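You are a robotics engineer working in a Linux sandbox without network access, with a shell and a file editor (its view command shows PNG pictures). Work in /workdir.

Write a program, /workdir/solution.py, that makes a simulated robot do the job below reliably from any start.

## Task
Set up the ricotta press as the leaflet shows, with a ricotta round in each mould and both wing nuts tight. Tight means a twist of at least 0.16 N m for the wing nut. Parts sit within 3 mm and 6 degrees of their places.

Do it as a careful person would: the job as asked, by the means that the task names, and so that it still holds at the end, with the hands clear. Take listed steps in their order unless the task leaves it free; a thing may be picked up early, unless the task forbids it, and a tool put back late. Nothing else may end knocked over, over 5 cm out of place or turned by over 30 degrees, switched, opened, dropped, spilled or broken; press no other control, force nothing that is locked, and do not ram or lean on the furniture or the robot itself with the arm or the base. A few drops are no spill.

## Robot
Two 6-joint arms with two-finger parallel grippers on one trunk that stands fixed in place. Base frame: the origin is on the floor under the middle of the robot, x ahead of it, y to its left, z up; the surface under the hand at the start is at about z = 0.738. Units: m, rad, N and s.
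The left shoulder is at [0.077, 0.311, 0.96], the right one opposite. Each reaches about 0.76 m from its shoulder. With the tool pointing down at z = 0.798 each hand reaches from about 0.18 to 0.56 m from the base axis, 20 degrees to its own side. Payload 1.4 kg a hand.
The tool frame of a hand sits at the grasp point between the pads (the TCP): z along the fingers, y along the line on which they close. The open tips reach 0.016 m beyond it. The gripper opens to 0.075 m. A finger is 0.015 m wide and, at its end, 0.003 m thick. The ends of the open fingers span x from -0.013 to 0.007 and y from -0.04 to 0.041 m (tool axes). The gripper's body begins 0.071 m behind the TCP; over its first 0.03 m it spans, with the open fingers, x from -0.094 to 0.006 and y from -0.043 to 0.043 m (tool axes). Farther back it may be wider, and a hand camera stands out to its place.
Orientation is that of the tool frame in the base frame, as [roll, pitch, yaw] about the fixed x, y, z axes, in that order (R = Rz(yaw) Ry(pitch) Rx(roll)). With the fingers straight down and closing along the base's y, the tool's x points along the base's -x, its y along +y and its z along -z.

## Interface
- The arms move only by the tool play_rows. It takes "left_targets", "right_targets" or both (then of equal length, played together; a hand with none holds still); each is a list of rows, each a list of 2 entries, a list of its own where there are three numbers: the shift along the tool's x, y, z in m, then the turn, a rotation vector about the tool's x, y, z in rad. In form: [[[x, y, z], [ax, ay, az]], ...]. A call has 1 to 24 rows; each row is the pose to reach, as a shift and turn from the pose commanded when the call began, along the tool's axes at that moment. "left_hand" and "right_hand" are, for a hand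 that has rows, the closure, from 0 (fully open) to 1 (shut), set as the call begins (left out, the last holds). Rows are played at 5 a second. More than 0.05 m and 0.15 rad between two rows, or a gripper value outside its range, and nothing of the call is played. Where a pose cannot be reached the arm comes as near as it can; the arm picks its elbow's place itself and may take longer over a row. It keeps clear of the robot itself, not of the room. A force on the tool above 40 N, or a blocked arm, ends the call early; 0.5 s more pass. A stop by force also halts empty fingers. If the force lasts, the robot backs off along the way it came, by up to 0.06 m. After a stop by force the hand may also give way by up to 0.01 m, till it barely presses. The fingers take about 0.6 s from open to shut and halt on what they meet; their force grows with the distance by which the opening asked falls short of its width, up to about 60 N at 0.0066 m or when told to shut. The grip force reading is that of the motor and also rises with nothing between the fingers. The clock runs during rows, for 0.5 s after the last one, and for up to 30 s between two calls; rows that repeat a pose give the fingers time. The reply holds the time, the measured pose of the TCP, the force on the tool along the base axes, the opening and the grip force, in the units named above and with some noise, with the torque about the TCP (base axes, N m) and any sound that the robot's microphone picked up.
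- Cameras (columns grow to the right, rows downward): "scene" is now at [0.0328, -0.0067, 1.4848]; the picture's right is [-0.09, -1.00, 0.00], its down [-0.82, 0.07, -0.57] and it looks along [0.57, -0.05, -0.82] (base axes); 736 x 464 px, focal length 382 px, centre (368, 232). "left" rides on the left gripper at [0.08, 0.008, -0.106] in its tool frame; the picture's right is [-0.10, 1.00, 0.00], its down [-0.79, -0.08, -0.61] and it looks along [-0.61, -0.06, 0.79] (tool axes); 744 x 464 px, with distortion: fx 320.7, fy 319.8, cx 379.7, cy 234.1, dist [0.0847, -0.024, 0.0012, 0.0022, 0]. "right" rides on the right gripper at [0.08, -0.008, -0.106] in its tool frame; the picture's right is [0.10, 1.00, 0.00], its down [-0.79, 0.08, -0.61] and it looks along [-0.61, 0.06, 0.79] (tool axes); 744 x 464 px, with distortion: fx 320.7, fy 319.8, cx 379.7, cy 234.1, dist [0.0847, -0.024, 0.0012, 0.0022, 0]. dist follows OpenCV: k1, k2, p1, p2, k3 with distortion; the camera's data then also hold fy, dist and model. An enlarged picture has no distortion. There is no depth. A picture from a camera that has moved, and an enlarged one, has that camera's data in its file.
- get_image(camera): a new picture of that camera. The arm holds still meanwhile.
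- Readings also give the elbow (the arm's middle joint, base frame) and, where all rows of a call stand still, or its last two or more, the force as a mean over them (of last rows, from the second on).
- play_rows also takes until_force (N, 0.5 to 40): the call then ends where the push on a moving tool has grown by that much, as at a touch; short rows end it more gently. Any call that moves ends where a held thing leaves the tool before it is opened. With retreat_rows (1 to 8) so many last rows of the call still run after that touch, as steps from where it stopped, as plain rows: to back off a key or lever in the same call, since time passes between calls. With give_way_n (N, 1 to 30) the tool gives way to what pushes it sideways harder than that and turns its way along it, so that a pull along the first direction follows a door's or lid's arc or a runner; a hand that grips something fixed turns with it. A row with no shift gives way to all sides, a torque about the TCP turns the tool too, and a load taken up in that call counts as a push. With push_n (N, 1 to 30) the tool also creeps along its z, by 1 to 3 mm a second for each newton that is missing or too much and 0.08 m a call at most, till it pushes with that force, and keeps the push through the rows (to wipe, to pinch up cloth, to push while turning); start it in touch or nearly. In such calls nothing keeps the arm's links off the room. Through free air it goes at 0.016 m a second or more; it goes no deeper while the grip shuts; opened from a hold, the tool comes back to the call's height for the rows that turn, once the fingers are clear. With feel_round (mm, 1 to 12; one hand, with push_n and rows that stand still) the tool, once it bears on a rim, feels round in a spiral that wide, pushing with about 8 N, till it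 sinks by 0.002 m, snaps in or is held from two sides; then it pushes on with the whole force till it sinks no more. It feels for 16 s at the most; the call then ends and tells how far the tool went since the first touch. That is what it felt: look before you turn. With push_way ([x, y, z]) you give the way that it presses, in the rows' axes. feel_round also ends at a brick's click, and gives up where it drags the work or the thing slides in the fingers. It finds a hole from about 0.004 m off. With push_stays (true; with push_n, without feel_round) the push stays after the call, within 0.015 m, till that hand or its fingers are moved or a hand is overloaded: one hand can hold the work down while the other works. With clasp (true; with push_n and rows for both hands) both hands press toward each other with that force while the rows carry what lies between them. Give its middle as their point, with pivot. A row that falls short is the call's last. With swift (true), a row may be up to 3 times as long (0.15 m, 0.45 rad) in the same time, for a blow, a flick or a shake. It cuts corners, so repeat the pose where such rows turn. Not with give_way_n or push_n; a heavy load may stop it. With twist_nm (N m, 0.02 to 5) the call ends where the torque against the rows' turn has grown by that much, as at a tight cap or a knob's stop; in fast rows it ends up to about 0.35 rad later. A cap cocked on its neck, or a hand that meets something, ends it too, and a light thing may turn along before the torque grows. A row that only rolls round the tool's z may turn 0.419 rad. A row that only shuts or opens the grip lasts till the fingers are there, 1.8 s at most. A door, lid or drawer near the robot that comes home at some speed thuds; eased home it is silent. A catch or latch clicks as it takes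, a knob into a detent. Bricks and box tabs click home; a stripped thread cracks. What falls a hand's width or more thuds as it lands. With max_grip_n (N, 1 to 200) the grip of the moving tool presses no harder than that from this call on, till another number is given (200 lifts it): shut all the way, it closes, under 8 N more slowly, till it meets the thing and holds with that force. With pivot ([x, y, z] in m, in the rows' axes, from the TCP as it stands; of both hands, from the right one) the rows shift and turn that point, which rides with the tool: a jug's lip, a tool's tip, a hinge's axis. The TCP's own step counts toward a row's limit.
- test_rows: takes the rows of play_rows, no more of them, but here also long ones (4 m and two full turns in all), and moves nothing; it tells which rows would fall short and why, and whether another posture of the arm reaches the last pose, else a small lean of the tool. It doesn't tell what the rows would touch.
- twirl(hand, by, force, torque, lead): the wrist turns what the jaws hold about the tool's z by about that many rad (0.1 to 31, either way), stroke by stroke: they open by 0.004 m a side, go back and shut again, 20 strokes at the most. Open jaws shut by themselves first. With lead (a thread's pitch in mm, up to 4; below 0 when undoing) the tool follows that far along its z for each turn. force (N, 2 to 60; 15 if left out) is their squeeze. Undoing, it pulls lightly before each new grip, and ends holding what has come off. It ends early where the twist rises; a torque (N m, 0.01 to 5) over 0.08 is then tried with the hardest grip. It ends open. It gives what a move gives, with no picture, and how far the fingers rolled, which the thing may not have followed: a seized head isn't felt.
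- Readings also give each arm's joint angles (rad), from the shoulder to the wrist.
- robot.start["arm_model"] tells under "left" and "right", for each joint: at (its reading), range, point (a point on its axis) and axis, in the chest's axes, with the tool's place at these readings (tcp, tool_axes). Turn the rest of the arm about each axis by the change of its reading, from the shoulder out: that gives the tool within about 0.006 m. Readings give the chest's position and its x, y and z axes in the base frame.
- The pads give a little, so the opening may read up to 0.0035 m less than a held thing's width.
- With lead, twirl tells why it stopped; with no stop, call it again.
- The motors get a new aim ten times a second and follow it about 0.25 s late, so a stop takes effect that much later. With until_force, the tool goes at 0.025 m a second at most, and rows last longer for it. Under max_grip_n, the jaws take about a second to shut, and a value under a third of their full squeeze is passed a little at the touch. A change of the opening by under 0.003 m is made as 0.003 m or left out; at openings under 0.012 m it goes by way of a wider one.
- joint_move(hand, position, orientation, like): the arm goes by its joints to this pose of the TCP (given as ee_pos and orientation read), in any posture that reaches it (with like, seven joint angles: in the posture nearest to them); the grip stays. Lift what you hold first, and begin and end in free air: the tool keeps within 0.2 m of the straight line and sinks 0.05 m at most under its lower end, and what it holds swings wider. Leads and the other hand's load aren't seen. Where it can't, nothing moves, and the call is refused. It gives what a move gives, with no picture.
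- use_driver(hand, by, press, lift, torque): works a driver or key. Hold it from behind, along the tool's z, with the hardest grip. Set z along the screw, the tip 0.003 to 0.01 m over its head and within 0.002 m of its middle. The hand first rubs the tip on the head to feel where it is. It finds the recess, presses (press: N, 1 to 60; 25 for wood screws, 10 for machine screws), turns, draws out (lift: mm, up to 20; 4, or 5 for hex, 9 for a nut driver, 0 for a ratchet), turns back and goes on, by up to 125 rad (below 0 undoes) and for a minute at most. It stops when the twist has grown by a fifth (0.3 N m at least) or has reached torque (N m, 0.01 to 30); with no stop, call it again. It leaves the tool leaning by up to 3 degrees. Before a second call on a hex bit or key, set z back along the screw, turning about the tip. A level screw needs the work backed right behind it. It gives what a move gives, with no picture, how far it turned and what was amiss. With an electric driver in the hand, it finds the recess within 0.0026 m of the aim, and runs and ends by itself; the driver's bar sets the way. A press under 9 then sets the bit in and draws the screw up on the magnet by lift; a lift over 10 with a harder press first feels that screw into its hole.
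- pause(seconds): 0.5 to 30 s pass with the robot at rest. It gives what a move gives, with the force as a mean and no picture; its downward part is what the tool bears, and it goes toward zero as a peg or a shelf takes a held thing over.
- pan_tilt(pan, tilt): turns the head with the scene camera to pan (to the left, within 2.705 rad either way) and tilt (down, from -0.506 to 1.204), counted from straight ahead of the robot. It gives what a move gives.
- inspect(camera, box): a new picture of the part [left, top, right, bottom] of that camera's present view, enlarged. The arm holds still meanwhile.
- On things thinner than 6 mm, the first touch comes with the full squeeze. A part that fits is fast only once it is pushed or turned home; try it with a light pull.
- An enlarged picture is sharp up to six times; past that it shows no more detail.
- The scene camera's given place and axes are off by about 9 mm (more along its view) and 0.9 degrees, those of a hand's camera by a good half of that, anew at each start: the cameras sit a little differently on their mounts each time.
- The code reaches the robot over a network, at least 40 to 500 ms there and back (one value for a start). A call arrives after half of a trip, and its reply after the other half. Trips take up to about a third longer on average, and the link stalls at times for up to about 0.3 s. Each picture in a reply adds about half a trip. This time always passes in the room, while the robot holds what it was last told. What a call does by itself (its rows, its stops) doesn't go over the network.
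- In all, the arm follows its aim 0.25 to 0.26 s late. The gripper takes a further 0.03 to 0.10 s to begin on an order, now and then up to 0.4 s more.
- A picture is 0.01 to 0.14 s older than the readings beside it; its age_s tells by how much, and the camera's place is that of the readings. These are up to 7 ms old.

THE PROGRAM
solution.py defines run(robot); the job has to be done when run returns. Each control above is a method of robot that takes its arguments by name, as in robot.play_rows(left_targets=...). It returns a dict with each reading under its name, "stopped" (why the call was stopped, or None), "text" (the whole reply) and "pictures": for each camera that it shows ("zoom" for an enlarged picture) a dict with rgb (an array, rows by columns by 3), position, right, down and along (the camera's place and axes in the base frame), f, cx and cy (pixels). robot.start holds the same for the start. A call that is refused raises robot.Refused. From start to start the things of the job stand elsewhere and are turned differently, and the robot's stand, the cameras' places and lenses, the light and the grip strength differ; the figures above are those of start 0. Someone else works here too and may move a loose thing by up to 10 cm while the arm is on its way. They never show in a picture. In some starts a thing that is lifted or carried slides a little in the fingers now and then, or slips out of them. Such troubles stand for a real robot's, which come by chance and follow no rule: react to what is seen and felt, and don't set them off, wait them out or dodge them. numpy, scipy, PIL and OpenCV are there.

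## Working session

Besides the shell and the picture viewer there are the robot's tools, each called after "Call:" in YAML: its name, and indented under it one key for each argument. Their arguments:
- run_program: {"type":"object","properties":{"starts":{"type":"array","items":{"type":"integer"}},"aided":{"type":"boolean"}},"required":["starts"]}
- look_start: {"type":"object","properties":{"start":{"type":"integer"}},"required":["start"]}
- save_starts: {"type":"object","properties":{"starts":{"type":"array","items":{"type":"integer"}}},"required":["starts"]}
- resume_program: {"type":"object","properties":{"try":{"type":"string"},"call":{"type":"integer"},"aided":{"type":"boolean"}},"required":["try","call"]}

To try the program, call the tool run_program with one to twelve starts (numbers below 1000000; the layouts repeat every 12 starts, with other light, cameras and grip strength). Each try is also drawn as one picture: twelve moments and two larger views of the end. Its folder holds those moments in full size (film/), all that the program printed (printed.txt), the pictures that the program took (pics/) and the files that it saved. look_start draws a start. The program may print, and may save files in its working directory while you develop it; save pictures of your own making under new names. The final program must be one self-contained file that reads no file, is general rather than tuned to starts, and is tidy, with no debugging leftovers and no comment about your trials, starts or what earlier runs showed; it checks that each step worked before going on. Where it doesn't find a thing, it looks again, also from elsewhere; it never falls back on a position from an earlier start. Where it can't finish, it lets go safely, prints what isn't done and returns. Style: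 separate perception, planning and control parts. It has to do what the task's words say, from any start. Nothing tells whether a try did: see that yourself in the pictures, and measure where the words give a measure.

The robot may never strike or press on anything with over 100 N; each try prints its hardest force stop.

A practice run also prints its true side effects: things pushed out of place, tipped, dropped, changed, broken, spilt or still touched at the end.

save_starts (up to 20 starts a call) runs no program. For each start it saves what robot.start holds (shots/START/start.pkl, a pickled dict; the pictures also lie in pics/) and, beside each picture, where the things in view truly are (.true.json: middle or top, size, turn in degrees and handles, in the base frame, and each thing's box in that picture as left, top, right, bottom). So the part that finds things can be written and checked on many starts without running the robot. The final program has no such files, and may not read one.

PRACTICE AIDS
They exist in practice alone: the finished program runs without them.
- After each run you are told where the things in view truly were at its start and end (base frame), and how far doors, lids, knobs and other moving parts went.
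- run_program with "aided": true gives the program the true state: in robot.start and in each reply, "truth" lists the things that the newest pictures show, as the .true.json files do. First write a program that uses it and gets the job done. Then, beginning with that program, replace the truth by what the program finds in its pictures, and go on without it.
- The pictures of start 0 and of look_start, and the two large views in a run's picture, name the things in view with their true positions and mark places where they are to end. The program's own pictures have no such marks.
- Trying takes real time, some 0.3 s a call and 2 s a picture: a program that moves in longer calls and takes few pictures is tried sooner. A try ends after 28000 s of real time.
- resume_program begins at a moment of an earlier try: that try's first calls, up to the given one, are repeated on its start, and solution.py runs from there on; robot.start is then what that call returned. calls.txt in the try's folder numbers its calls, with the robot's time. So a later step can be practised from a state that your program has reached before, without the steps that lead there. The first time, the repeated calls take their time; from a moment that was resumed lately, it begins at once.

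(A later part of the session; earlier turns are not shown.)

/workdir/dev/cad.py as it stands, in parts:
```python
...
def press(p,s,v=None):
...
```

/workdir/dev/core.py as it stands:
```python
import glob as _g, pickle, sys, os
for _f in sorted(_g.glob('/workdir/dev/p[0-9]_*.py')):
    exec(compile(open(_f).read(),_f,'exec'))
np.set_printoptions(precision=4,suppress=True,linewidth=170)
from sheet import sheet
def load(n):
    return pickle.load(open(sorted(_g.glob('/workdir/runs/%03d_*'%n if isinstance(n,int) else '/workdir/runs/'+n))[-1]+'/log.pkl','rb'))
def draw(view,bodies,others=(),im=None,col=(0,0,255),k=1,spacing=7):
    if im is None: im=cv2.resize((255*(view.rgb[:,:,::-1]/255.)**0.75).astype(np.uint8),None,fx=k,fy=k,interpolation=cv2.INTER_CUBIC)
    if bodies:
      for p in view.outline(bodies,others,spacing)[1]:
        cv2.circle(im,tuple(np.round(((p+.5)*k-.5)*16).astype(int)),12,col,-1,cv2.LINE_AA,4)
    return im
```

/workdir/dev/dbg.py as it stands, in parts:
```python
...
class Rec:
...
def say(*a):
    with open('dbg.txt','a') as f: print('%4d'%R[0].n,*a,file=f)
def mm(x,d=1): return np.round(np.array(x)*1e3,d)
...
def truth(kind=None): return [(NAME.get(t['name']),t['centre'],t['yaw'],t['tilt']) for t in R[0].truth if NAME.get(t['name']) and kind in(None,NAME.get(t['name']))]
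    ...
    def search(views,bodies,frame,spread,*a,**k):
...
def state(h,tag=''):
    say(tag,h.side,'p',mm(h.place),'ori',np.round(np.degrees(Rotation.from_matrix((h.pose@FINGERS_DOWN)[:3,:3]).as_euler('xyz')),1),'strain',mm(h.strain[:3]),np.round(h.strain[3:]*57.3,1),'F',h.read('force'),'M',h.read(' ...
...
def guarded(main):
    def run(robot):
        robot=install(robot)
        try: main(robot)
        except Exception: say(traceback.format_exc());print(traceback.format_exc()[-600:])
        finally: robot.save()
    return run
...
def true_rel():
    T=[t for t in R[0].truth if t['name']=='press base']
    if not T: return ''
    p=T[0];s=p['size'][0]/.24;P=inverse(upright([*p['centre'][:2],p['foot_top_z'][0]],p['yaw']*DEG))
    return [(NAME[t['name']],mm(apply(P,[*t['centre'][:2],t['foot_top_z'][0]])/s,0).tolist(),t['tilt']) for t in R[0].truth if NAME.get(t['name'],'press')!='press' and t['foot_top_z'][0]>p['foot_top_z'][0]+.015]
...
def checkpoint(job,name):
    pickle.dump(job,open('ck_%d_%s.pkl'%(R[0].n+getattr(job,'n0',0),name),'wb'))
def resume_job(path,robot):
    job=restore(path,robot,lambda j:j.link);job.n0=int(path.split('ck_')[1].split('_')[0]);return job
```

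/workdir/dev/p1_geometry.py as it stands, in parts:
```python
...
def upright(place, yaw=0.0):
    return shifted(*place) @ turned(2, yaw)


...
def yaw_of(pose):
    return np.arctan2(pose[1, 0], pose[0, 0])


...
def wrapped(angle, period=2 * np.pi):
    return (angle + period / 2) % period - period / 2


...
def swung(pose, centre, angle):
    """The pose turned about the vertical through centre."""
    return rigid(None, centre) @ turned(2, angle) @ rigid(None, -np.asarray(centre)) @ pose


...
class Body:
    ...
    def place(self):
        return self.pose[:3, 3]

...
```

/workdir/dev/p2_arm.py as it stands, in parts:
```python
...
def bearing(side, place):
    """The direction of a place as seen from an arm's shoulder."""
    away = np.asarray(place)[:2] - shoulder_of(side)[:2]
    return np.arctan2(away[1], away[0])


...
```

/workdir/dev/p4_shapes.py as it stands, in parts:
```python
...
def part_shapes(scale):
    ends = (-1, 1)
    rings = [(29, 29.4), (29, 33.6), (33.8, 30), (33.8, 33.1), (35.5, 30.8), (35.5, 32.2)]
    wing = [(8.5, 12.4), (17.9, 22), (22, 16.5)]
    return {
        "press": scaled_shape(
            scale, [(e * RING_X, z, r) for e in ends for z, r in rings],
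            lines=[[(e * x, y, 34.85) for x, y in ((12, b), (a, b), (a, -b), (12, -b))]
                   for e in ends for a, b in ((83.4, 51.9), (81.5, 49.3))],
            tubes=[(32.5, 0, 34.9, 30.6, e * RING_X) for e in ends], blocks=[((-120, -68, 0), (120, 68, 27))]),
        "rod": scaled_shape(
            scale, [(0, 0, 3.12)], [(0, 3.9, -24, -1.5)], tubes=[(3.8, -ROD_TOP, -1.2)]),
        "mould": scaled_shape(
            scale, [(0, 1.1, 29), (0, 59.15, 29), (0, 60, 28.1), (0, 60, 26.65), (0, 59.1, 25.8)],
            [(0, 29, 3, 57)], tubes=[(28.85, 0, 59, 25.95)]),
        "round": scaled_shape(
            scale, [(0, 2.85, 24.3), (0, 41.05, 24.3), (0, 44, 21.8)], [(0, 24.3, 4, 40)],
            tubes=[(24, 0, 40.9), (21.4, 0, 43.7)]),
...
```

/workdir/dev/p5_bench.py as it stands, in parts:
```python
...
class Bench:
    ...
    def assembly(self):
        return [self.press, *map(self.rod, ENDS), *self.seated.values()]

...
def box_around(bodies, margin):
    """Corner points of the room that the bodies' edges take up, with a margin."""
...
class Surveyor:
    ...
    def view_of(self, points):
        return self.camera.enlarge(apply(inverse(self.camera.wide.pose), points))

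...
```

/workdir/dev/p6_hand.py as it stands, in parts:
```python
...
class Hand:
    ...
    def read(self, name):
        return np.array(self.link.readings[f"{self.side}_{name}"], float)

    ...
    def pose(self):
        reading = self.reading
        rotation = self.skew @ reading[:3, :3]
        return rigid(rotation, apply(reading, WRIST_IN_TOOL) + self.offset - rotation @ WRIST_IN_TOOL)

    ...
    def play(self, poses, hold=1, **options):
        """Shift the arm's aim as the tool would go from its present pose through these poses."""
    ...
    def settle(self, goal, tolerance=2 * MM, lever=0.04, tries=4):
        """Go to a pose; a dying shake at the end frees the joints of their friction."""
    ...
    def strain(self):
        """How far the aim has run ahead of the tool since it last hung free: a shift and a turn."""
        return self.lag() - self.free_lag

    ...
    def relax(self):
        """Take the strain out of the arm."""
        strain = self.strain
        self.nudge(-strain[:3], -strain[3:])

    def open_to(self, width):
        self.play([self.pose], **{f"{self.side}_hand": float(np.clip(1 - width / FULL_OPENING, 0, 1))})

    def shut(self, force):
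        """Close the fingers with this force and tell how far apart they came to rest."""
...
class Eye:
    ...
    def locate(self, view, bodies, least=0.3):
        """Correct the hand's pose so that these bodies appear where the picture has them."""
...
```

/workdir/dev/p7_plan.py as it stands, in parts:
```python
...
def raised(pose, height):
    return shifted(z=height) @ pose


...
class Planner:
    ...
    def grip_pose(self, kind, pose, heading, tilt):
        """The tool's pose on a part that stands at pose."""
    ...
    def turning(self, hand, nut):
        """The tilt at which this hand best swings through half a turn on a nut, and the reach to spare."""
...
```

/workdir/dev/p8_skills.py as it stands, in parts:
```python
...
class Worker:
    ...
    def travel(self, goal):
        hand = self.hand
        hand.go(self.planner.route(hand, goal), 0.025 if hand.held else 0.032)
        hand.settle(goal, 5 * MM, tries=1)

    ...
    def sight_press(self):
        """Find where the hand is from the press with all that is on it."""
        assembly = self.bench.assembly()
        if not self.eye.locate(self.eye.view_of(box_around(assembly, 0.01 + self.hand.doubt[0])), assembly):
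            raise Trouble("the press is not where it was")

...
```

```bash
cd /workdir/runs; grep -v 'settle\|pinpoint' 013_start5/dbg.txt | cut -c1-170 | awk '$1<62 || $1>215'; ls -la --time-style=full-iso 013_start5/ck* 013_start3/ck* | awk '{print $7,$9}' | sort
```

```text
   3    calibrate True [ 6.3 -1.  -5.9  0.1 -0.1 -0. ]
   6    calibrate True [-1.5  3.1  6.7 -0.3  0.1 -0.2]
   9    press [473.   8. 741.] 20 scale 0.956 [('press', [0.471, 0.001, 0.816], 20.0, 0)]
  13    parts ['m', 'm', 'r', 'r', 'b', 'f', 'f', 's', 's', 'n', 'n'] 2
  13 >> haul -1
  17    fit locate         press    3 sc 0.48 n 422 cost  1.4 [-14.4  -6.6 -18.4] [ 0.2  2.6 -0.1]
  20    close_in [0.4 0.4 0.6] strain [-1.  -1.7 -5.8]
  31    hauled right [473.   8.] -> [467. -41.] 40
  33    press [467. -43. 741.] 40 scale 0.956 [('press', [0.466, -0.049, 0.816], 40.0, 0)]
  33 >> haul 1
  38    fit locate         press    3 sc 0.56 n 251 cost  1.0 [ -7.4   9.2 -12. ] [ 2.2  1.2 -1.3]
  42    close_in [-0.6  1.1 -0. ] strain [  0.2   2.4 -10.8]
  57    hauled left [467. -43.] -> [382. -16.] 85
  59    press [379.   6. 741.] 91 scale 0.956 [('press', [0.38, 0.006, 0.816], 91.0, 0)]
  60    press [379.   6. 741.] 91 scale 0.956 [('press', [0.38, 0.006, 0.816], 91.0, 0)]
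 219    sink foot-mouth [  1.3   0.2 -20. ] z/s 66.7 strain [-0.5 -0.2 -5.9] F [-0.5 -1.   0.1]
 219 >> release 1
 223    fit locate         press    6 sc 0.58 n 558 cost  0.1 [0.1 0.9 0.6] [ 0.2  0.1 -0. ]
 224    fit release        round    1 sc 0.62 n  96 cost  1.1 [1.4 0.1 1. ] [ 0.4 -0.  -0. ]
 224    seated ('round', 1) (array([39.5, -1.1, 31.2]), np.float64(0.4)) true [('round', [-40.0, 7.0, 30.0], 0), ('mould', [-40.0, 7.0, 26.0], 0), ('round', [40.0, 7.0, 3
 224 >> install follower
 224    choose left [452. 194. 746.] -1 [-15.  10. -91.] 0.97
 224 >> take
 228    fit locate         follower 2 sc 0.56 n 296 cost  0.3 [-4.8 -1.8  0.8] [-0.3  0.2 -0.1]
 231    fit locate         follower 2 sc 0.59 n 311 cost  0.0 [ 0.1 -0.2 -0.5] [-0. -0.  0.]
 233    close_in [0.2 0.1 0.3] strain [-1.1  0.5 -4.3]
 235    took follower width 21.0 expected 21.0 true [np.float64(48.0)] grasp [   5.6    0.    43.   -22.3 -168.6    1.9]
 237    fit weigh_up_grasp follower 1 sc 0.64 n 228 cost  0.4 [ 1.5 -0.5  0.3] [-0.1  0.  -0. ]
 237 >> put -1
 241    fit locate         press    7 sc 0.56 n 451 cost  0.3 [ 5.6  0.2 -0.5] [ 0.1 -0.4 -0. ]
 243    fit weigh_up_grasp follower 1 sc 0.55 n 246 cost  0.2 [-0.   0.4  0.3] [0.1 0.1 0. ]
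 243    fit locate         press    7 sc 0.57 n 429 cost  0.5 [0.3 0.1 0.5] [-0.3 -0.1  0.4]
 257    sink foot-mouth [ -0.3  -0.1 -11.1] z/s 76.2 strain [-1.7  2.  -9.4] F [0.  0.2 0.7]
 257 >> release -1
 261    fit locate         press    7 sc 0.52 n 566 cost  0.1 [ 0.2  0.2 -0.6] [ 0.1  0.2 -0.2]
 262    fit release        follower 1 sc 0.56 n 207 cost  0.4 [-0.   0.7 -0.6] [ 0.2 -0.3 -0. ]
 262    seated ('follower', -1) (array([-40. ,  -0.6,  75.6]), np.float64(0.3)) true [('mould', [-40.0, 7.0, 26.0], 0), ('round', [40.0, 7.0, 30.0], 0), ('follower', [-39
 262 >> install follower
 262    choose left [451. 292. 746.] 1 [ -1.   0. -39.] 1.1
 262 >> take
 267    fit locate         follower 1 sc 0.46 n 148 cost  0.7 [-7.3 -2.   2. ] [-0.6  0.7  0. ]
 269    fit locate         follower 1 sc 0.52 n 166 cost  0.1 [ 0.3  0.  -0.8] [0.2 0.1 0. ]
 271    close_in [ 0.5 -0.5  0.3] strain [-3.2 -0.3 -4.9]
 273    took follower width 21.0 expected 21.0 true [np.float64(48.0)] grasp [  -0.4    0.    43.5   -1.9 -179.9   -0.1]
 275    fit weigh_up_grasp follower 1 sc 0.62 n 240 cost  0.9 [1.7 0.2 1.4] [ 0.2  0.2 -0. ]
 275 >> put 1
 279    fit locate         press    8 sc 0.54 n 517 cost  0.3 [ 2.7  1.8 -0.4] [ 0.7 -0.3 -0.4]
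 282    fit weigh_up_grasp follower 1 sc 0.56 n 248 cost  0.2 [-0.2  0.2  0. ] [-0.1  0.2  0. ]
 282    fit locate         press    8 sc 0.53 n 1011 cost  0.2 [ 0.7 -0.1 -0.4] [-0.1 -0.3  0.2]
 292    sink foot-mouth [ 0.4 -0.2  1.4] z/s 89.1 strain [-2.   2.4 -8.1] F [ 0.7 -0.3  1.6]
 296    sink foot-mouth [ 0.3  0.  -5.8] z/s 81.6 strain [-1.9  2.1 -8.4] F [0.8 0.1 0.7]
 298    sink foot-mouth [  0.8   0.  -10.2] z/s 77.0 strain [ -2.6   2.  -10. ] F [-0.1 -0.2  0.7]
 298 >> release 1
 302    fit locate         press    8 sc 0.49 n 659 cost  0.2 [-0.2  0.8  0.6] [-0.   0.4 -0.2]
 303    fit release        follower 1 sc 0.52 n 232 cost  1.7 [-1.2 -0.6 -1.8] [ 0.2 -0.  -0. ]
 303    seated ('follower', 1) (array([38.8,  0.8, 75.1]), np.float64(0.2)) true [('mould', [-40.0, 7.0, 26.0], 0), ('round', [40.0, 7.0, 30.0], 0), ('follower', [-39.0, 
 303 >> install bar
 303    choose right [ 475. -234.  746.] 0 [ 0.  5. 91.] 0.7
 305 >> take
 309    fit locate         bar      5 sc 0.65 n 296 cost  1.0 [-6.3  5.   4.2] [ 0.5  0.3 -0.1]
 311    fit locate         bar      5 sc 0.65 n 315 cost  0.1 [-0.1 -0.6 -0.4] [-0.  -0.2 -0.1]
 314    close_in [1.7 0.1 1.3] strain [-1.4 -1.3 -4.9]
 316    took bar width 30.9 expected 30.6 true [np.float64(31.0)] grasp [ -48.6    0.    22.6   -0.2 -175.    -0.1]
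 318    fit weigh_up_grasp bar      1 sc 0.67 n 172 cost  0.3 [-0.2  0.  -0.5] [ 0.6 -0.3 -0.3]
 318 >> put 0
 322    fit locate         press    9 sc 0.50 n 399 cost  1.0 [ 5.  -6.7  1.1] [-1.1  0.2  0.1]
 324    fit weigh_up_grasp bar      1 sc 0.62 n 180 cost  0.8 [-0.6  0.4  0.6] [0.  0.2 0.1]
 324    fit locate         press    9 sc 0.52 n 313 cost  0.1 [-0.5  0.7 -0.5] [-0. -0.  0.]
 342    sink foot-mouth [  0.4   0.5 -33.1] z/s 139.9 strain [ -1.7  -1.8 -10.9] F [1.2 3.1 4.1]
 345    sink foot-mouth [  0.3   0.5 -43.7] z/s 128.8 strain [ -1.6  -1.8 -12.3] F [0.6 0.2 2.9]
 345 >> release 0
 349    fit locate         press    9 sc 0.31 n 710 cost  0.0 [0.5 0.1 0.8] [ 0.1 -0.1 -0.1]
 350    fit release        bar      1 sc 0.64 n 172 cost  4.2 [ 0.1 -1.  -3.8] [ 0.5 -0.1  0.1]
 350    seated ('bar', 0) (array([ -0.5,  -0.4, 124.8]), np.float64(0.5)) true [('round', [40.0, 7.0, 30.0], 0), ('follower', [-39.0, 7.0, 74.0], 0), ('bar', [-1.0, 7.0, 
 350 >> install spacer
 350    choose right [ 510. -295.  746.] 1 [ 1. 25. 52.] 0.73
 350 >> take
 354    fit locate         spacer   4 sc 0.66 n 153 cost  1.5 [-1.1  5.3 -3.6] [ 1.6 -0.9  0.4]
 357    fit locate         spacer   4 sc 0.61 n 303 cost  0.2 [-0.4 -0.6  0.8] [0.4 0.2 0.1]
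 360    close_in [0.5 0.1 0.7] strain [ 4.2 -1.1  0.6]
 362    took spacer width 19.1 expected 19.1 true [np.float64(19.0)] grasp [   4.3    0.    20.6    1.1 -155.    -0.5]
 364    fit weigh_up_grasp spacer   1 sc 0.64 n 235 cost  2.4 [-3.8  0.  -1.3] [-0.1  0.3  0. ]
 364 >> put 1
 368    fit locate         press    10 sc 0.72 n 132 cost  1.5 [ 4.6 -8.1  4.9] [-1.9  0.1  0.3]
 370    fit weigh_up_grasp spacer   1 sc 0.56 n 144 cost  0.3 [ 0.5  0.3 -0.5] [ 0.1 -0.1 -0. ]
 370    fit locate         press    10 sc 0.69 n 152 cost  0.1 [-0.6  0.5  0.1] [-0.   0.1  0. ]
 376    sink foot-mouth [0.8 1.  3.8] z/s 178.6 strain [-2.5 -1.  -8.6] F [0.7 0.2 0.7]
 384    sink foot-mouth [  0.4   1.5 -32.1] z/s 141.0 strain [ -2.1  -1.6 -11.2] F [1.2 2.7 1.7]
 384 >> release 1
 388    fit locate         press    10 sc 0.59 n 255 cost  0.1 [-0.3  1.2 -0. ] [ 0.1 -0.1 -0.3]
 389    fit release        spacer   1 sc 0.60 n 221 cost  0.9 [-0.4 -0.9  1.4] [0.3 0.4 0. ]
 389    seated ('spacer', 1) (array([100.7,  -0.1, 142.4]), np.float64(0.5)) true [('round', [40.0, 7.0, 30.0], 0), ('follower', [-39.0, 7.0, 74.0], 0), ('bar', [-1.0, 7.
 389 >> install spacer
 389    choose right [ 575. -294.  746.] -1 [ 1. 15. 33.] 0.83
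 389 >> take
 394    fit locate         spacer   2 sc 0.74 n  89 cost  0.9 [-3.7  2.7 -1.2] [ 1.4 -0.3 -0. ]
 396    fit locate         spacer   2 sc 0.75 n 101 cost  0.1 [ 0.5  0.7 -0.4] [0.  0.3 0. ]
 399    close_in [-0.7 -0.7  0.3] strain [-1.9  0.7 -8.5]
 401    took spacer width 19.4 expected 19.1 true [np.float64(19.0)] grasp [   3.8    0.    21.2    0.9 -164.8   -0.1]
 403    fit weigh_up_grasp spacer   1 sc 0.63 n 219 cost  1.3 [ 0.9 -0.   2.7] [ 0.1 -0.9 -0. ]
 403 >> put -1
 407    fit locate         press    11 sc 0.55 n 799 cost  0.7 [-0.8 -4.9 -1.3] [-1.2  0.8 -0.3]
 409    fit weigh_up_grasp spacer   1 sc 0.66 n 143 cost  0.1 [-0.1  0.1  0.1] [-0.1  0.   0. ]
 409    fit locate         press    11 sc 0.58 n 620 cost  0.1 [-0.6  0.1  0.6] [-0. -0. -0.]
 425    sink foot-mouth [  1.3   0.3 -34.7] z/s 138.3 strain [-1.7 -0.2 -9. ] F [0.7 1.2 1.5]
 425 >> release -1
 429    fit locate         press    11 sc 0.51 n 731 cost  0.5 [ 1.1 -1.3  0.2] [-0.7 -0.5 -0.4]
 430    fit release        spacer   1 sc 0.64 n 206 cost  0.9 [ 0.6 -0.4  1. ] [1.1 0.1 0. ]
 430    seated ('spacer', -1) (array([-100.1,   -1.9,  139.4]), np.float64(1.1)) true [('follower', [-39.0, 7.0, 74.0], 0), ('spacer', [-100.0, 7.0, 140.0], 0), ('bar', [
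 430 >> install nut
 430    choose right [ 375. -295.  746.] 1 [89. 25. 52.] 0.49
 430 >> take
 434    fit locate         nut      2 sc 0.56 n 186 cost  1.7 [-1.9  3.8  1.7] [2.3 0.2 0.5]
 436    fit locate         nut      2 sc 0.50 n 189 cost  1.4 [-1.1  0.4 -0.9] [ 0.6 -0.6 -1.1]
 438    close_in [ 0.4 -0.5 -0.1] strain [-4.5  1.5 -4.3]
 440    took nut width 17.1 expected 17.2 true [np.float64(17.0)] grasp [   5.3    0.    20.2   -0.  -155.     0.3]
 442    fit weigh_up_grasp nut      1 sc 0.52 n 238 cost  1.5 [0.3 1.3 1. ] [ 0.8 -0.6  1.4]
 442 >> put 1
 446    fit locate         press    12 sc 0.54 n 198 cost  2.8 [ 6.5 -8.5  3.9] [-1.2  1.   2.1]
 450    fit weigh_up_grasp nut      1 sc 0.52 n 152 cost  3.5 [ 0.3  1.  -0.2] [ 0.4  0.2 -1.4]
 450    fit locate         press    12 sc 0.50 n 224 cost  1.1 [-1.   2.7 -2.5] [0.3 0.8 0.4]
 460    sink foot-mouth [ 0.1  0.2 -1.1] z/s 173.4 strain [-0.7 -0.1 -9. ] F [1.3 2.  4.8]
 463    sink foot-mouth [ 0.3  2.4 -6.9] z/s 167.4 strain [-0.9 -2.3 -8.2] F [0.2 0.8 3.4]
 463 >> release 1
 467    fit locate         press    12 sc 0.50 n 252 cost  0.8 [-0.3 -3.8  2.1] [-0.7 -0.6 -0.7]
 468    fit release        nut      1 sc 0.41 n 232 cost  2.3 [ 0.7 -0.8  1.5] [-0.7 -0.7 -2.6]
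 468    seated ('nut', 1) (array([101.6,  -1.1, 169. ]), np.float64(1.0)) true [('spacer', [-100.0, 7.0, 140.0], 0), ('bar', [1.0, 8.0, 124.0], 0), ('nut', [100.0, 8.0, 1
 468 >> install nut
 468    choose right [ 439. -295.  746.] -1 [ 90.   0. -42.] 0.58
 468 >> take
 473    fit locate         nut      1 sc 0.57 n  86 cost  3.0 [-4.9  5.6 -6.5] [-0.4 -1.1 -1.8]
 476    fit locate         nut      1 sc 0.55 n  96 cost  0.6 [ 0.5 -1.1  2.2] [ 0.3 -0.6  0.3]
 479    close_in [-0.4 -0.2  0.8] strain [-3.2 -1.8 -1.2]
 481    took nut width 17.1 expected 17.2 true [np.float64(17.0)] grasp [  0.1   0.   18.2  -0.4 179.9  -0.1]
 483    fit weigh_up_grasp nut      1 sc 0.52 n 213 cost  1.9 [ 0.3 -1.6  1.7] [ 0.1 -0.3  1.4]
 483 >> put -1
 487    fit locate         press    13 sc 0.53 n 492 cost  0.6 [-3.2  2.3  3. ] [0.  1.  0.5]
 489    fit weigh_up_grasp nut      1 sc 0.50 n 175 cost  1.0 [ 0.3  0.1 -0.7] [-0.8 -0.6  0.3]
 489    fit locate         press    13 sc 0.54 n 243 cost  0.7 [0.2 2.  1.3] [ 0.8 -0.3  0.2]
 501    sink foot-mouth [0.2 0.5 0.1] z/s 174.7 strain [-0.8 -1.9 -9. ] F [ 2.3 -0.1  8.4]
 502    sink foot-mouth [0.2 0.3 0.2] z/s 174.8 strain [-0.7 -1.7 -9.1] F [-0.2  0.7  4.7]
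 503    sink foot-mouth [-0.2  0.7  0.2] z/s 174.8 strain [-0.3 -2.1 -9.1] F [-0.9 -0.6  3.9]
 508    fit weigh_up_grasp nut      1 sc 0.50 n 180 cost  0.1 [ 0.3 -0.1 -0.1] [-0.2 -0.2 -0.1]
 508    fit locate         press    13 sc 0.54 n 256 cost  0.1 [ 1.  -0.3  0.4] [ 0.1 -0.  -0.1]
 516    sink foot-mouth [ 1.1  0.8 -0.8] z/s 173.8 strain [-1.4 -0.3 -8.9] F [ 1.9 -1.1  2.3]
 519    sink foot-mouth [ 1.4  0.1 -6.5] z/s 167.8 strain [-1.7  0.3 -8.2] F [ 1.9 -0.5  4.1]
 519 >> release -1
 523    fit locate         press    13 sc 0.50 n 636 cost  0.5 [-1.1 -2.  -0.7] [-0.8  0.2 -0.2]
 524    fit release        nut      1 sc 0.54 n 200 cost  1.2 [ 0.3 -0.5  1. ] [ 0.4 -1.1 -1.8]
 524    seated ('nut', -1) (array([-100.4,   -1.7,  168.8]), np.float64(1.2)) true [('bar', [1.0, 8.0, 124.0], 0), ('nut', [-100.0, 7.0, 168.0], 0), ('nut', [100.0, 8.0, 
04:42:58.138967357 013_start5/ck_64_near.pkl
04:43:04.066695655 013_start3/ck_61_near.pkl
04:44:18.920548346 013_start3/ck_101_mould.pkl
04:44:21.073100776 013_start5/ck_106_mould.pkl
04:45:24.455184200 013_start3/ck_137_mould.pkl
04:45:36.265798768 013_start5/ck_145_mould.pkl
04:46:34.310289424 013_start3/ck_178_round.pkl
04:46:36.643466703 013_start5/ck_185_round.pkl
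04:47:33.279548682 013_start5/ck_224_round.pkl
04:48:37.285549923 013_start5/ck_262_follower.pkl
04:49:43.128588997 013_start5/ck_303_follower.pkl
04:50:58.893443129 013_start5/ck_350_bar.pkl
04:52:03.183144702 013_start5/ck_389_spacer.pkl
04:53:07.898742740 013_start5/ck_430_spacer.pkl
04:54:15.545674555 013_start5/ck_468_nut.pkl
04:56:04.061905002 013_start5/ck_524_nut.pkl
```

View /workdir/runs/013_start5/film.png

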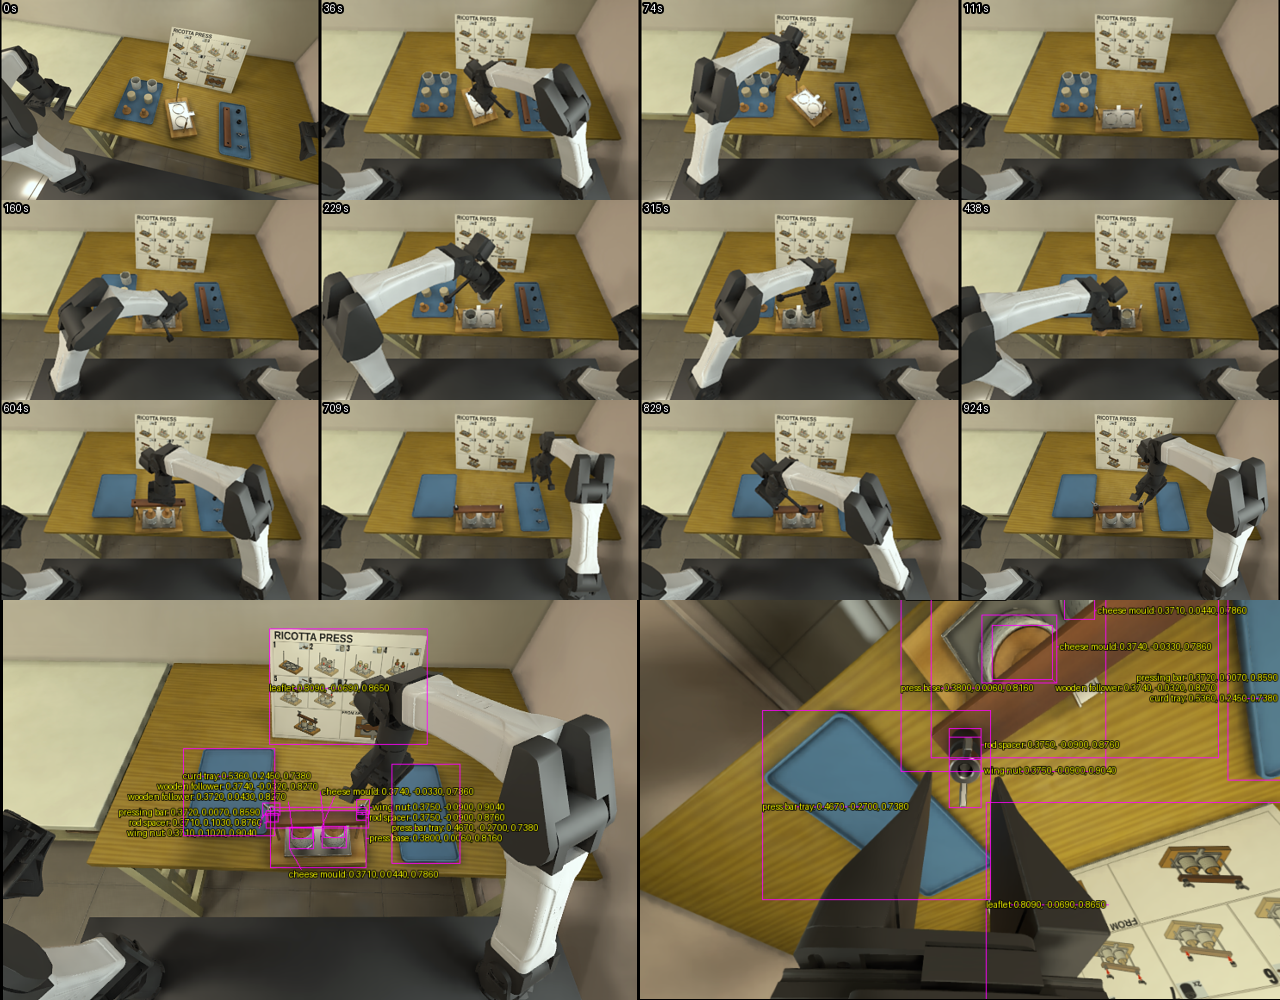

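```bash
cd /workdir; sed -i 's/^SEAT_Z = .*/SEAT_Z = {"mould": 26.3, "round": 30.0, "follower": 74.0, "bar": 124.0, "spacer": 140.0, "nut": 160.0}/' dev/p5_bench.py; sed -i 's/(120, 68, 27)/(120, 68, 26)/' dev/p4_shapes.py
cat > solution.py <<'E'
import sys; sys.path.insert(0,'/workdir/dev')
from dbg import *
def run(robot): guarded(main)(robot)
def main(robot):
    job=resume_job('013_start5/ck_524_nut.pkl',robot);bench=job.bench
    w=job.workers[1];h=w.hand;eye=w.eye;end=-1
    nut=bench.seated['nut',end];nut.pose=upright(nut.place,yaw_of(nut.pose))
    tilt=job.planner.turning(h,nut)[0];ahead=bearing(h.side,nut.place)
    def tool():
        hd=ahead+110*DEG-(ahead+110*DEG-yaw_of(nut.pose))%np.pi
        return job.planner.grip_pose('nut',nut.pose,hd,tilt)
    h.open_to(.075);w.travel(raised(tool(),.03));w.sight_press();h.settle(raised(tool(),.004))
    done=False
    for k in range(20):
        v=eye.view_of(box_around([nut],.02));eye.locate(v,[nut,bench.seated['spacer',end],bench.seated['bar',0]])
        f=core.search([v],[nut],nut.pose,[.0005,.0005,.001,.004,.004,.1],[b for b in bench.assembly() if b is not nut]);p=f.motion@nut.pose;nut.pose=upright(p[:3,3],yaw_of(p))
        z=(nut.place[2]-bench.press.place[2])/bench.scale*1e3
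        say('stroke',k,'z/s %.1f'%z,[t for t in true_rel() if t[0] in('nut','bar')],truth('nut'),truth('press'))
        h.settle(tool());h.shut(30);state(h,'shut')
        a=wrapped(yaw_of(h.pose@FINGERS_DOWN)-ahead)+np.pi/2;total=0
        n=1 if z>162 else int(a/(8*DEG))
        for i in range(n):
            p=h.pose;m=int(a/n/.14)+1;y0=yaw_of(p@FINGERS_DOWN)
            h.play([raised(swung(p,nut.place,-a/n*j/m),-.0002*a/n*j/m) for j in range(1,m+1)],hold=2)
            total+=wrapped(yaw_of(h.pose@FINGERS_DOWN)-y0+1.5)-1.5
            say('     turned %.1f'%(total/DEG),'strain',mm(h.strain[:3]),np.round(h.strain[3:]/DEG,1),'F',h.read('force'),'M',h.read('moment'),'op',mm(h.opening))
            if abs(h.read('moment')[2])>.3 or abs(h.strain[5])>9*DEG: done=True;break
        nut.pose=raised(swung(nut.pose,nut.place,total),total*.0002)
        if done: break
        h.relax();h.open_to(.075)
        p=h.pose;b=wrapped(yaw_of(tool()@FINGERS_DOWN)-yaw_of(p@FINGERS_DOWN)-2)+2
        h.play([swung(p,nut.place,b*j/23) for j in range(1,24)]);h.settle(tool())
    job.surveyor.view_of(box_around(bench.assembly(),.02));say(true_rel(),truth('nut'),truth('press'))
    checkpoint(job,'snug')
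E
```

```text
(no output)
```

Call:
resume_program:
  try: "013_start5"
  call: 524
  aided: true

```text
start 5: the program ran to its end; ended at 1234 s after 124 calls; force stops 0; side effects: rp nut is still touched; picture: runs/014_start5/film.png
truly, at the start (base frame, m): press base middle [0.471, 0.001, 0.816], turned 20.0 degrees; cheese mould middle [0.628, 0.295, 0.765], turned -90.0 degrees; ricotta round middle [0.536, 0.295, 0.757], turned -90.0 degrees; wooden follower middle [0.445, 0.294, 0.76], turned -90.0 degrees; rod spacer middle [0.502, -0.299, 0.746], turned -90.0 degrees; cheese mould middle [0.628, 0.196, 0.765], turned -90.0 degrees; ricotta round middle [0.536, 0.196, 0.757], turned -90.0 degrees; wooden follower middle [0.445, 0.196, 0.76], turned -90.0 degrees; rod spacer middle [0.567, -0.298, 0.746], turned -90.0 degrees; pressing bar middle [0.466, -0.237, 0.744], turned 0.0 degrees; wing nut middle [0.432, -0.299, 0.747], turned -90.0 degrees; wing nut middle [0.367, -0.299, 0.747], turned -90.0 degrees; press bar tray middle [0.467, -0.27, 0.738], turned -90.0 degrees; curd tray middle [0.536, 0.245, 0.738], turned -90.0 degrees
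truly, at the end (base frame, m): press base middle [0.433, -0.018, 0.816], turned 52.0 degrees; cheese mould middle [0.45, 0.017, 0.786], turned -106.0 degrees; wooden follower middle [0.45, 0.016, 0.827], turned -167.0 degrees; rod spacer middle [0.486, 0.063, 0.876], turned -77.0 degrees; cheese mould middle [0.404, -0.044, 0.786], turned -179.0 degrees; ricotta round middle [0.451, 0.016, 0.782], turned -170.0 degrees; wooden follower middle [0.404, -0.043, 0.827], turned 155.0 degrees; rod spacer middle [0.369, -0.089, 0.876], turned -97.0 degrees; pressing bar middle [0.428, -0.012, 0.859], turned 52.0 degrees; wing nut middle [0.369, -0.089, 0.897], turned 162.0 degrees; wing nut middle [0.486, 0.062, 0.904], turned -157.0 degrees; press bar tray middle [0.467, -0.27, 0.738], turned -90.0 degrees; curd tray middle [0.536, 0.245, 0.738], turned -90.0 degrees; leaflet middle [0.809, -0.069, 0.865], turned -95.0 degrees
```

```bash
cd /workdir/runs; grep -v 'settle' 014_start5/dbg.txt | cut -c1-250
```

```text
   5    fit locate         press    14 sc 0.49 n 620 cost  0.4 [ 3.2 -4.5 -2.9] [-0.5 -0.8 -0.3]
   7    fit locate         nut      3 sc 0.46 n 325 cost  0.9 [ 1. -0.  2.] [ 0.6  0.6 -0.1]
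   7    fit main           nut      1 sc 0.51 n 148 cost  1.0 [ 0.1 -0.3  0.3] [-0.1 -0.   1.9]
   7 stroke 0 z/s 169.2 [('bar', [1.0, 8.0, 124.0], 0), ('nut', [-100.0, 7.0, 168.0], 0), ('nut', [100.0, 8.0, 168.0], 0)] [('nut', [0.375, -0.09, 0.904], 140.0, 0), ('nut', [0.371, 0.102, 0.904], -118.0, 0)] [('press', [0.38, 0.006, 0.816], 91.0, 0)
  10 shut right p [382.1 -90.1 923.7] ori [ -0.   -0.1 140.3] strain [ 0.8  1.1 -0.1] [ 0.1 -0.3 -0.1] F [-0.9 -0.6  0.4] M [ 0.03 -0.04  0.02] op 16.2
  12      turned -196.5 strain [0.8 0.4 0.1] [ 0.3 -0.2 -0.8] F [2.4 1.5 1.4] M [-0.07  0.12  0.03] op 16.2
  17    fit locate         nut      3 sc 0.51 n 351 cost  0.0 [0.4 0.  0.1] [-0.1  0.1 -0.1]
  17    fit main           nut      1 sc 0.52 n 142 cost  0.8 [ 0.2 -0.3  0.5] [ 0.  -0.   1.2]
  17 stroke 1 z/s 169.0 [('bar', [1.0, 8.0, 124.0], 0), ('nut', [-100.0, 7.0, 167.0], 0), ('nut', [100.0, 8.0, 168.0], 0)] [('nut', [0.375, -0.09, 0.904], -55.0, 0), ('nut', [0.371, 0.102, 0.904], -118.0, 0)] [('press', [0.38, 0.006, 0.816], 91.0, 0)
  20 shut right p [382.8 -91.6 922. ] ori [  0.    0.1 124.6] strain [ 0.2  0.4 -0. ] [ 0.1 -0.1 -0. ] F [-0.4 -0.1  0.4] M [-0.01  0.02 -0.01] op 16.2
  22      turned -180.5 strain [ 1.6 -1.   0.6] [ 0.2 -0.3 -1. ] F [0.3 1.2 2.2] M [-0.06 -0.04  0.06] op 16.2
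  27    fit locate         nut      3 sc 0.51 n 347 cost  0.0 [-0.5  0.3 -0.5] [-0.1 -0.1  0.1]
  27    fit main           nut      1 sc 0.54 n 138 cost  0.6 [ 0.1 -0.3  0.4] [ 0.1 -0.   1.1]
  27 stroke 2 z/s 168.7 [('bar', [1.0, 8.0, 124.0], 0), ('nut', [-100.0, 7.0, 166.0], 0), ('nut', [100.0, 8.0, 168.0], 0)] [('nut', [0.375, -0.09, 0.903], 126.0, 0), ('nut', [0.371, 0.102, 0.904], -118.0, 0)] [('press', [0.38, 0.006, 0.816], 91.0, 0)
  30 shut right p [382.8 -91.2 921.8] ori [  0.   -0.1 125.3] strain [-0.4 -0.4 -0.4] [-0.1  0.1 -0.3] F [ 0.  -0.7 -0.4] M [ 0.02 -0.02  0.  ] op 16.2
  32      turned -181.6 strain [ 0.1 -2.4  0.1] [-0.1 -0.2 -1. ] F [2.8 2.  0.5] M [-0.03  0.02  0.04] op 16.2
  37    fit locate         nut      3 sc 0.50 n 353 cost  0.0 [0.4 0.1 0.1] [-0.2  0.1 -0. ]
  37    fit main           nut      1 sc 0.51 n 142 cost  0.4 [ 0.1 -0.1  0.1] [-0.1  0.   1.5]
  37 stroke 3 z/s 168.1 [('bar', [1.0, 8.0, 124.0], 0), ('nut', [-100.0, 7.0, 166.0], 0), ('nut', [100.0, 8.0, 168.0], 0)] [('nut', [0.375, -0.09, 0.902], -54.0, 0), ('nut', [0.371, 0.102, 0.904], -118.0, 0)] [('press', [0.38, 0.006, 0.816], 91.0, 0)
  40 shut right p [382.1 -90.8 921.5] ori [  0.2  -0.  125. ] strain [ 0.3  0.4 -0. ] [ 0.1 -0.1 -0. ] F [-0.9  0.   0. ] M [0.01 0.   0.02] op 16.2
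  42      turned -181.0 strain [ 1.9 -1.6  0.2] [ 0.2 -0.8 -1. ] F [ 2.1  0.4 -0.1] M [ 0.03 -0.03  0.07] op 16.2
  47    fit locate         nut      3 sc 0.51 n 344 cost  0.0 [-0.6  0.4 -0. ] [-0.1 -0.1  0.1]
  47    fit main           nut      1 sc 0.58 n 138 cost  2.5 [-0.1  0.2 -0.4] [-0.3  0.2  1.1]
  47 stroke 4 z/s 167.0 [('bar', [1.0, 8.0, 124.0], 0), ('nut', [-100.0, 7.0, 165.0], 0), ('nut', [100.0, 8.0, 168.0], 0)] [('nut', [0.375, -0.09, 0.902], 126.0, 0), ('nut', [0.371, 0.102, 0.904], -118.0, 0)] [('press', [0.38, 0.006, 0.816], 91.0, 0)
  50 shut right p [382.2 -90.6 922.1] ori [  0.2   0.1 125.2] strain [ 0.2  0.1 -0.1] [ 0.2 -0.1 -0.1] F [-1.5  0.2 -0.2] M [ 0.04 -0.03  0.02] op 16.2
  52      turned -181.2 strain [-0.1 -0.3  0.2] [ 0.6 -0.1 -1. ] F [2.  0.6 1.4] M [ 0.05 -0.09  0.01] op 16.2
  57    fit locate         nut      3 sc 0.51 n 343 cost  0.0 [ 0.2 -0.2  0.5] [ 0.1 -0.1 -0.1]
  57    fit main           nut      1 sc 0.54 n 142 cost  0.7 [ 0.   0.1 -0.1] [-0.1  0.1  2.2]
  57 stroke 5 z/s 166.2 [('bar', [1.0, 8.0, 124.0], 0), ('nut', [-100.0, 7.0, 165.0], 0), ('nut', [100.0, 8.0, 168.0], 0)] [('nut', [0.375, -0.09, 0.901], -53.0, 0), ('nut', [0.371, 0.102, 0.904], -118.0, 0)] [('press', [0.38, 0.006, 0.816], 91.0, 0)
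  60 shut right p [382.2 -90.5 917. ] ori [ -0.   -0.1 126.2] strain [ 0.  -0.1  0.1] [-0.1 -0.1  0.1] F [-0.8 -0.6 -0.3] M [-0.04  0.03  0.02] op 16.2
  62      turned -182.3 strain [ 0.2 -0.8  0.3] [ 0.4 -0.3 -0.7] F [ 1.5  1.4 -0.1] M [ 0.03 -0.02  0.  ] op 16.2
  67    fit locate         nut      3 sc 0.53 n 342 cost  0.0 [-0.1 -0.  -0.1] [-0.1 -0.1  0. ]
  67    fit main           nut      1 sc 0.54 n 142 cost  0.7 [ 0.2 -0.3  0.4] [0.  0.  1.6]
  67 stroke 6 z/s 166.0 [('bar', [1.0, 8.0, 124.0], 0), ('nut', [-100.0, 7.0, 164.0], 0), ('nut', [100.0, 8.0, 168.0], 0)] [('nut', [0.375, -0.09, 0.901], 126.0, 0), ('nut', [0.371, 0.102, 0.904], -118.0, 0)] [('press', [0.38, 0.006, 0.816], 91.0, 0)
  70 shut right p [383.3 -91.9 918.3] ori [  0.1   0.3 125.3] strain [-0.4 -0.4 -0.3] [0.1 0.2 0. ] F [-0.1 -0.6  0. ] M [-0.03  0.05 -0.02] op 16.2
  72      turned -181.5 strain [ 0.5 -1.9 -0.1] [ 0.3  0.1 -0.8] F [2.8 0.8 1.3] M [-0.05  0.02  0.04] op 16.2
  77    fit locate         nut      3 sc 0.54 n 342 cost  0.0 [ 0.2 -0.5  0.1] [-0. -0. -0.]
  77    fit main           nut      1 sc 0.56 n 138 cost  0.3 [-0.1  0.1 -0.2] [-0.1 -0.   1.3]
  77 stroke 7 z/s 165.2 [('bar', [1.0, 8.0, 124.0], 0), ('nut', [-100.0, 7.0, 163.0], 0), ('nut', [100.0, 8.0, 168.0], 0)] [('nut', [0.375, -0.09, 0.9], -54.0, 0), ('nut', [0.371, 0.102, 0.904], -118.0, 0)] [('press', [0.38, 0.006, 0.816], 91.0, 0)]
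  80 shut right p [382.6 -90.7 919.9] ori [ -0.1   0.  125.3] strain [ 0.6  0.2 -0. ] [ 0.1 -0.1  0.1] F [-1.7 -0.9  0.1] M [ 0.02 -0.05  0.04] op 16.2
  82      turned -181.3 strain [ 1.1 -1.5  0.1] [ 0.  -0.5 -0.8] F [2.7 0.4 1.9] M [0.01 0.04 0.03] op 16.2
  87    fit locate         nut      3 sc 0.53 n 338 cost  0.0 [ 0.1  0.4 -0.1] [ 0.1  0.  -0.1]
  87    fit main           nut      1 sc 0.54 n 138 cost  0.4 [-0.   0.  -0.2] [-0.1 -0.1  2.2]
  87 stroke 8 z/s 164.3 [('bar', [1.0, 8.0, 124.0], 0), ('nut', [-100.0, 7.0, 163.0], 0), ('nut', [100.0, 8.0, 168.0], 0)] [('nut', [0.375, -0.09, 0.899], 126.0, 0), ('nut', [0.371, 0.102, 0.904], -118.0, 0)] [('press', [0.38, 0.006, 0.816], 91.0, 0)
  90 shut right p [382.7 -91.2 918.3] ori [ -0.1   0.3 126.2] strain [ 0.2  0.1 -0. ] [0. 0. 0.] F [-0.5 -0.8  0.2] M [-0.02  0.03  0.  ] op 16.2
  92      turned -182.4 strain [ 1.1 -1.7  0.3] [ 0.1 -0.4 -0.7] F [1.8 1.5 2.3] M [-0.03 -0.03  0.05] op 16.2
  97    fit locate         nut      3 sc 0.55 n 343 cost  0.0 [ 0.2 -0.1  0.4] [-0.1  0.1 -0. ]
  97    fit main           nut      1 sc 0.54 n 142 cost  0.2 [ 0.  -0.1  0.1] [ 0.1 -0.   1.2]
  97 stroke 9 z/s 163.8 [('bar', [1.0, 8.0, 124.0], 0), ('nut', [-100.0, 7.0, 162.0], 0), ('nut', [100.0, 8.0, 168.0], 0)] [('nut', [0.375, -0.09, 0.899], -55.0, 0), ('nut', [0.371, 0.102, 0.904], -118.0, 0)] [('press', [0.38, 0.006, 0.816], 91.0, 0)
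 100 shut right p [382.4 -90.9 919.3] ori [  0.    0.1 124.8] strain [-1.  -0.5 -1.8] [-0.1  0.2 -0.1] F [-1.1 -0.7 -0.8] M [0.   0.01 0.01] op 16.2
 102      turned -181.0 strain [ 0.1 -2.3 -1.4] [-0.3 -0.2 -0.8] F [2.1 0.8 1.8] M [ 0.02 -0.03  0.02] op 16.2
 108    fit locate         nut      3 sc 0.54 n 345 cost  0.0 [-0.3  0.  -0.5] [-0.2 -0.1  0.2]
 108    fit main           nut      1 sc 0.57 n 138 cost  0.2 [-0. -0. -0.] [-0.1 -0.   1.5]
 108 stroke 10 z/s 163.1 [('bar', [1.0, 8.0, 124.0], 0), ('nut', [-100.0, 7.0, 162.0], 0), ('nut', [100.0, 8.0, 168.0], 0)] [('nut', [0.375, -0.09, 0.898], 126.0, 0), ('nut', [0.371, 0.102, 0.904], -118.0, 0)] [('press', [0.38, 0.006, 0.816], 91.0, 0
 111 shut right p [382.8 -91.2 916.6] ori [ -0.   -0.  125.3] strain [-0.3 -0.5 -0. ] [-0.1  0.1 -0.1] F [2.3 0.5 0.2] M [0.02 0.   0.02] op 16.2
 113      turned -181.5 strain [ 0.3 -2.4  0.3] [-0.   0.1 -0.8] F [1.8 1.6 1.8] M [-0.12  0.07  0.05] op 16.2
 118    fit locate         nut      3 sc 0.53 n 342 cost  0.0 [0.  0.5 0.4] [-0.1  0.   0.1]
 118    fit main           nut      1 sc 0.55 n 138 cost  0.3 [-0.1  0.  -0.2] [-0.1 -0.1  1.2]
 118 stroke 11 z/s 162.2 [('bar', [1.0, 8.0, 124.0], 0), ('nut', [-100.0, 7.0, 161.0], 0), ('nut', [100.0, 8.0, 168.0], 0)] [('nut', [0.375, -0.09, 0.898], -55.0, 0), ('nut', [0.371, 0.102, 0.904], -118.0, 0)] [('press', [0.38, 0.006, 0.816], 91.0, 0
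 121 shut right p [382.6 -91.4 916.4] ori [  0.   -0.  125.3] strain [-0.4  0.2 -0.2] [0.1 0.1 0.1] F [-0.3 -0.6 -0.1] M [-0.03 -0.03  0.01] op 16.2
 123      turned -178.1 strain [ 5.3 -3.2 -1.1] [-0.4 -0.6 -4. ] F [1.2 1.8 0.6] M [-0.22 -0.07  0.54] op 19.5
 124 [('mould', [40.0, 8.0, 26.0], 0), ('round', [-40.0, 7.0, 30.0], 0), ('follower', [39.0, 8.0, 74.0], 0), ('spacer', [100.0, 8.0, 140.0], 0), ('mould', [-40.0, 7.0, 26.0], 0), ('round', [39.0, 7.0, 30.0], 0), ('follower', [-39.0, 8.0, 74.0], 0), (
```

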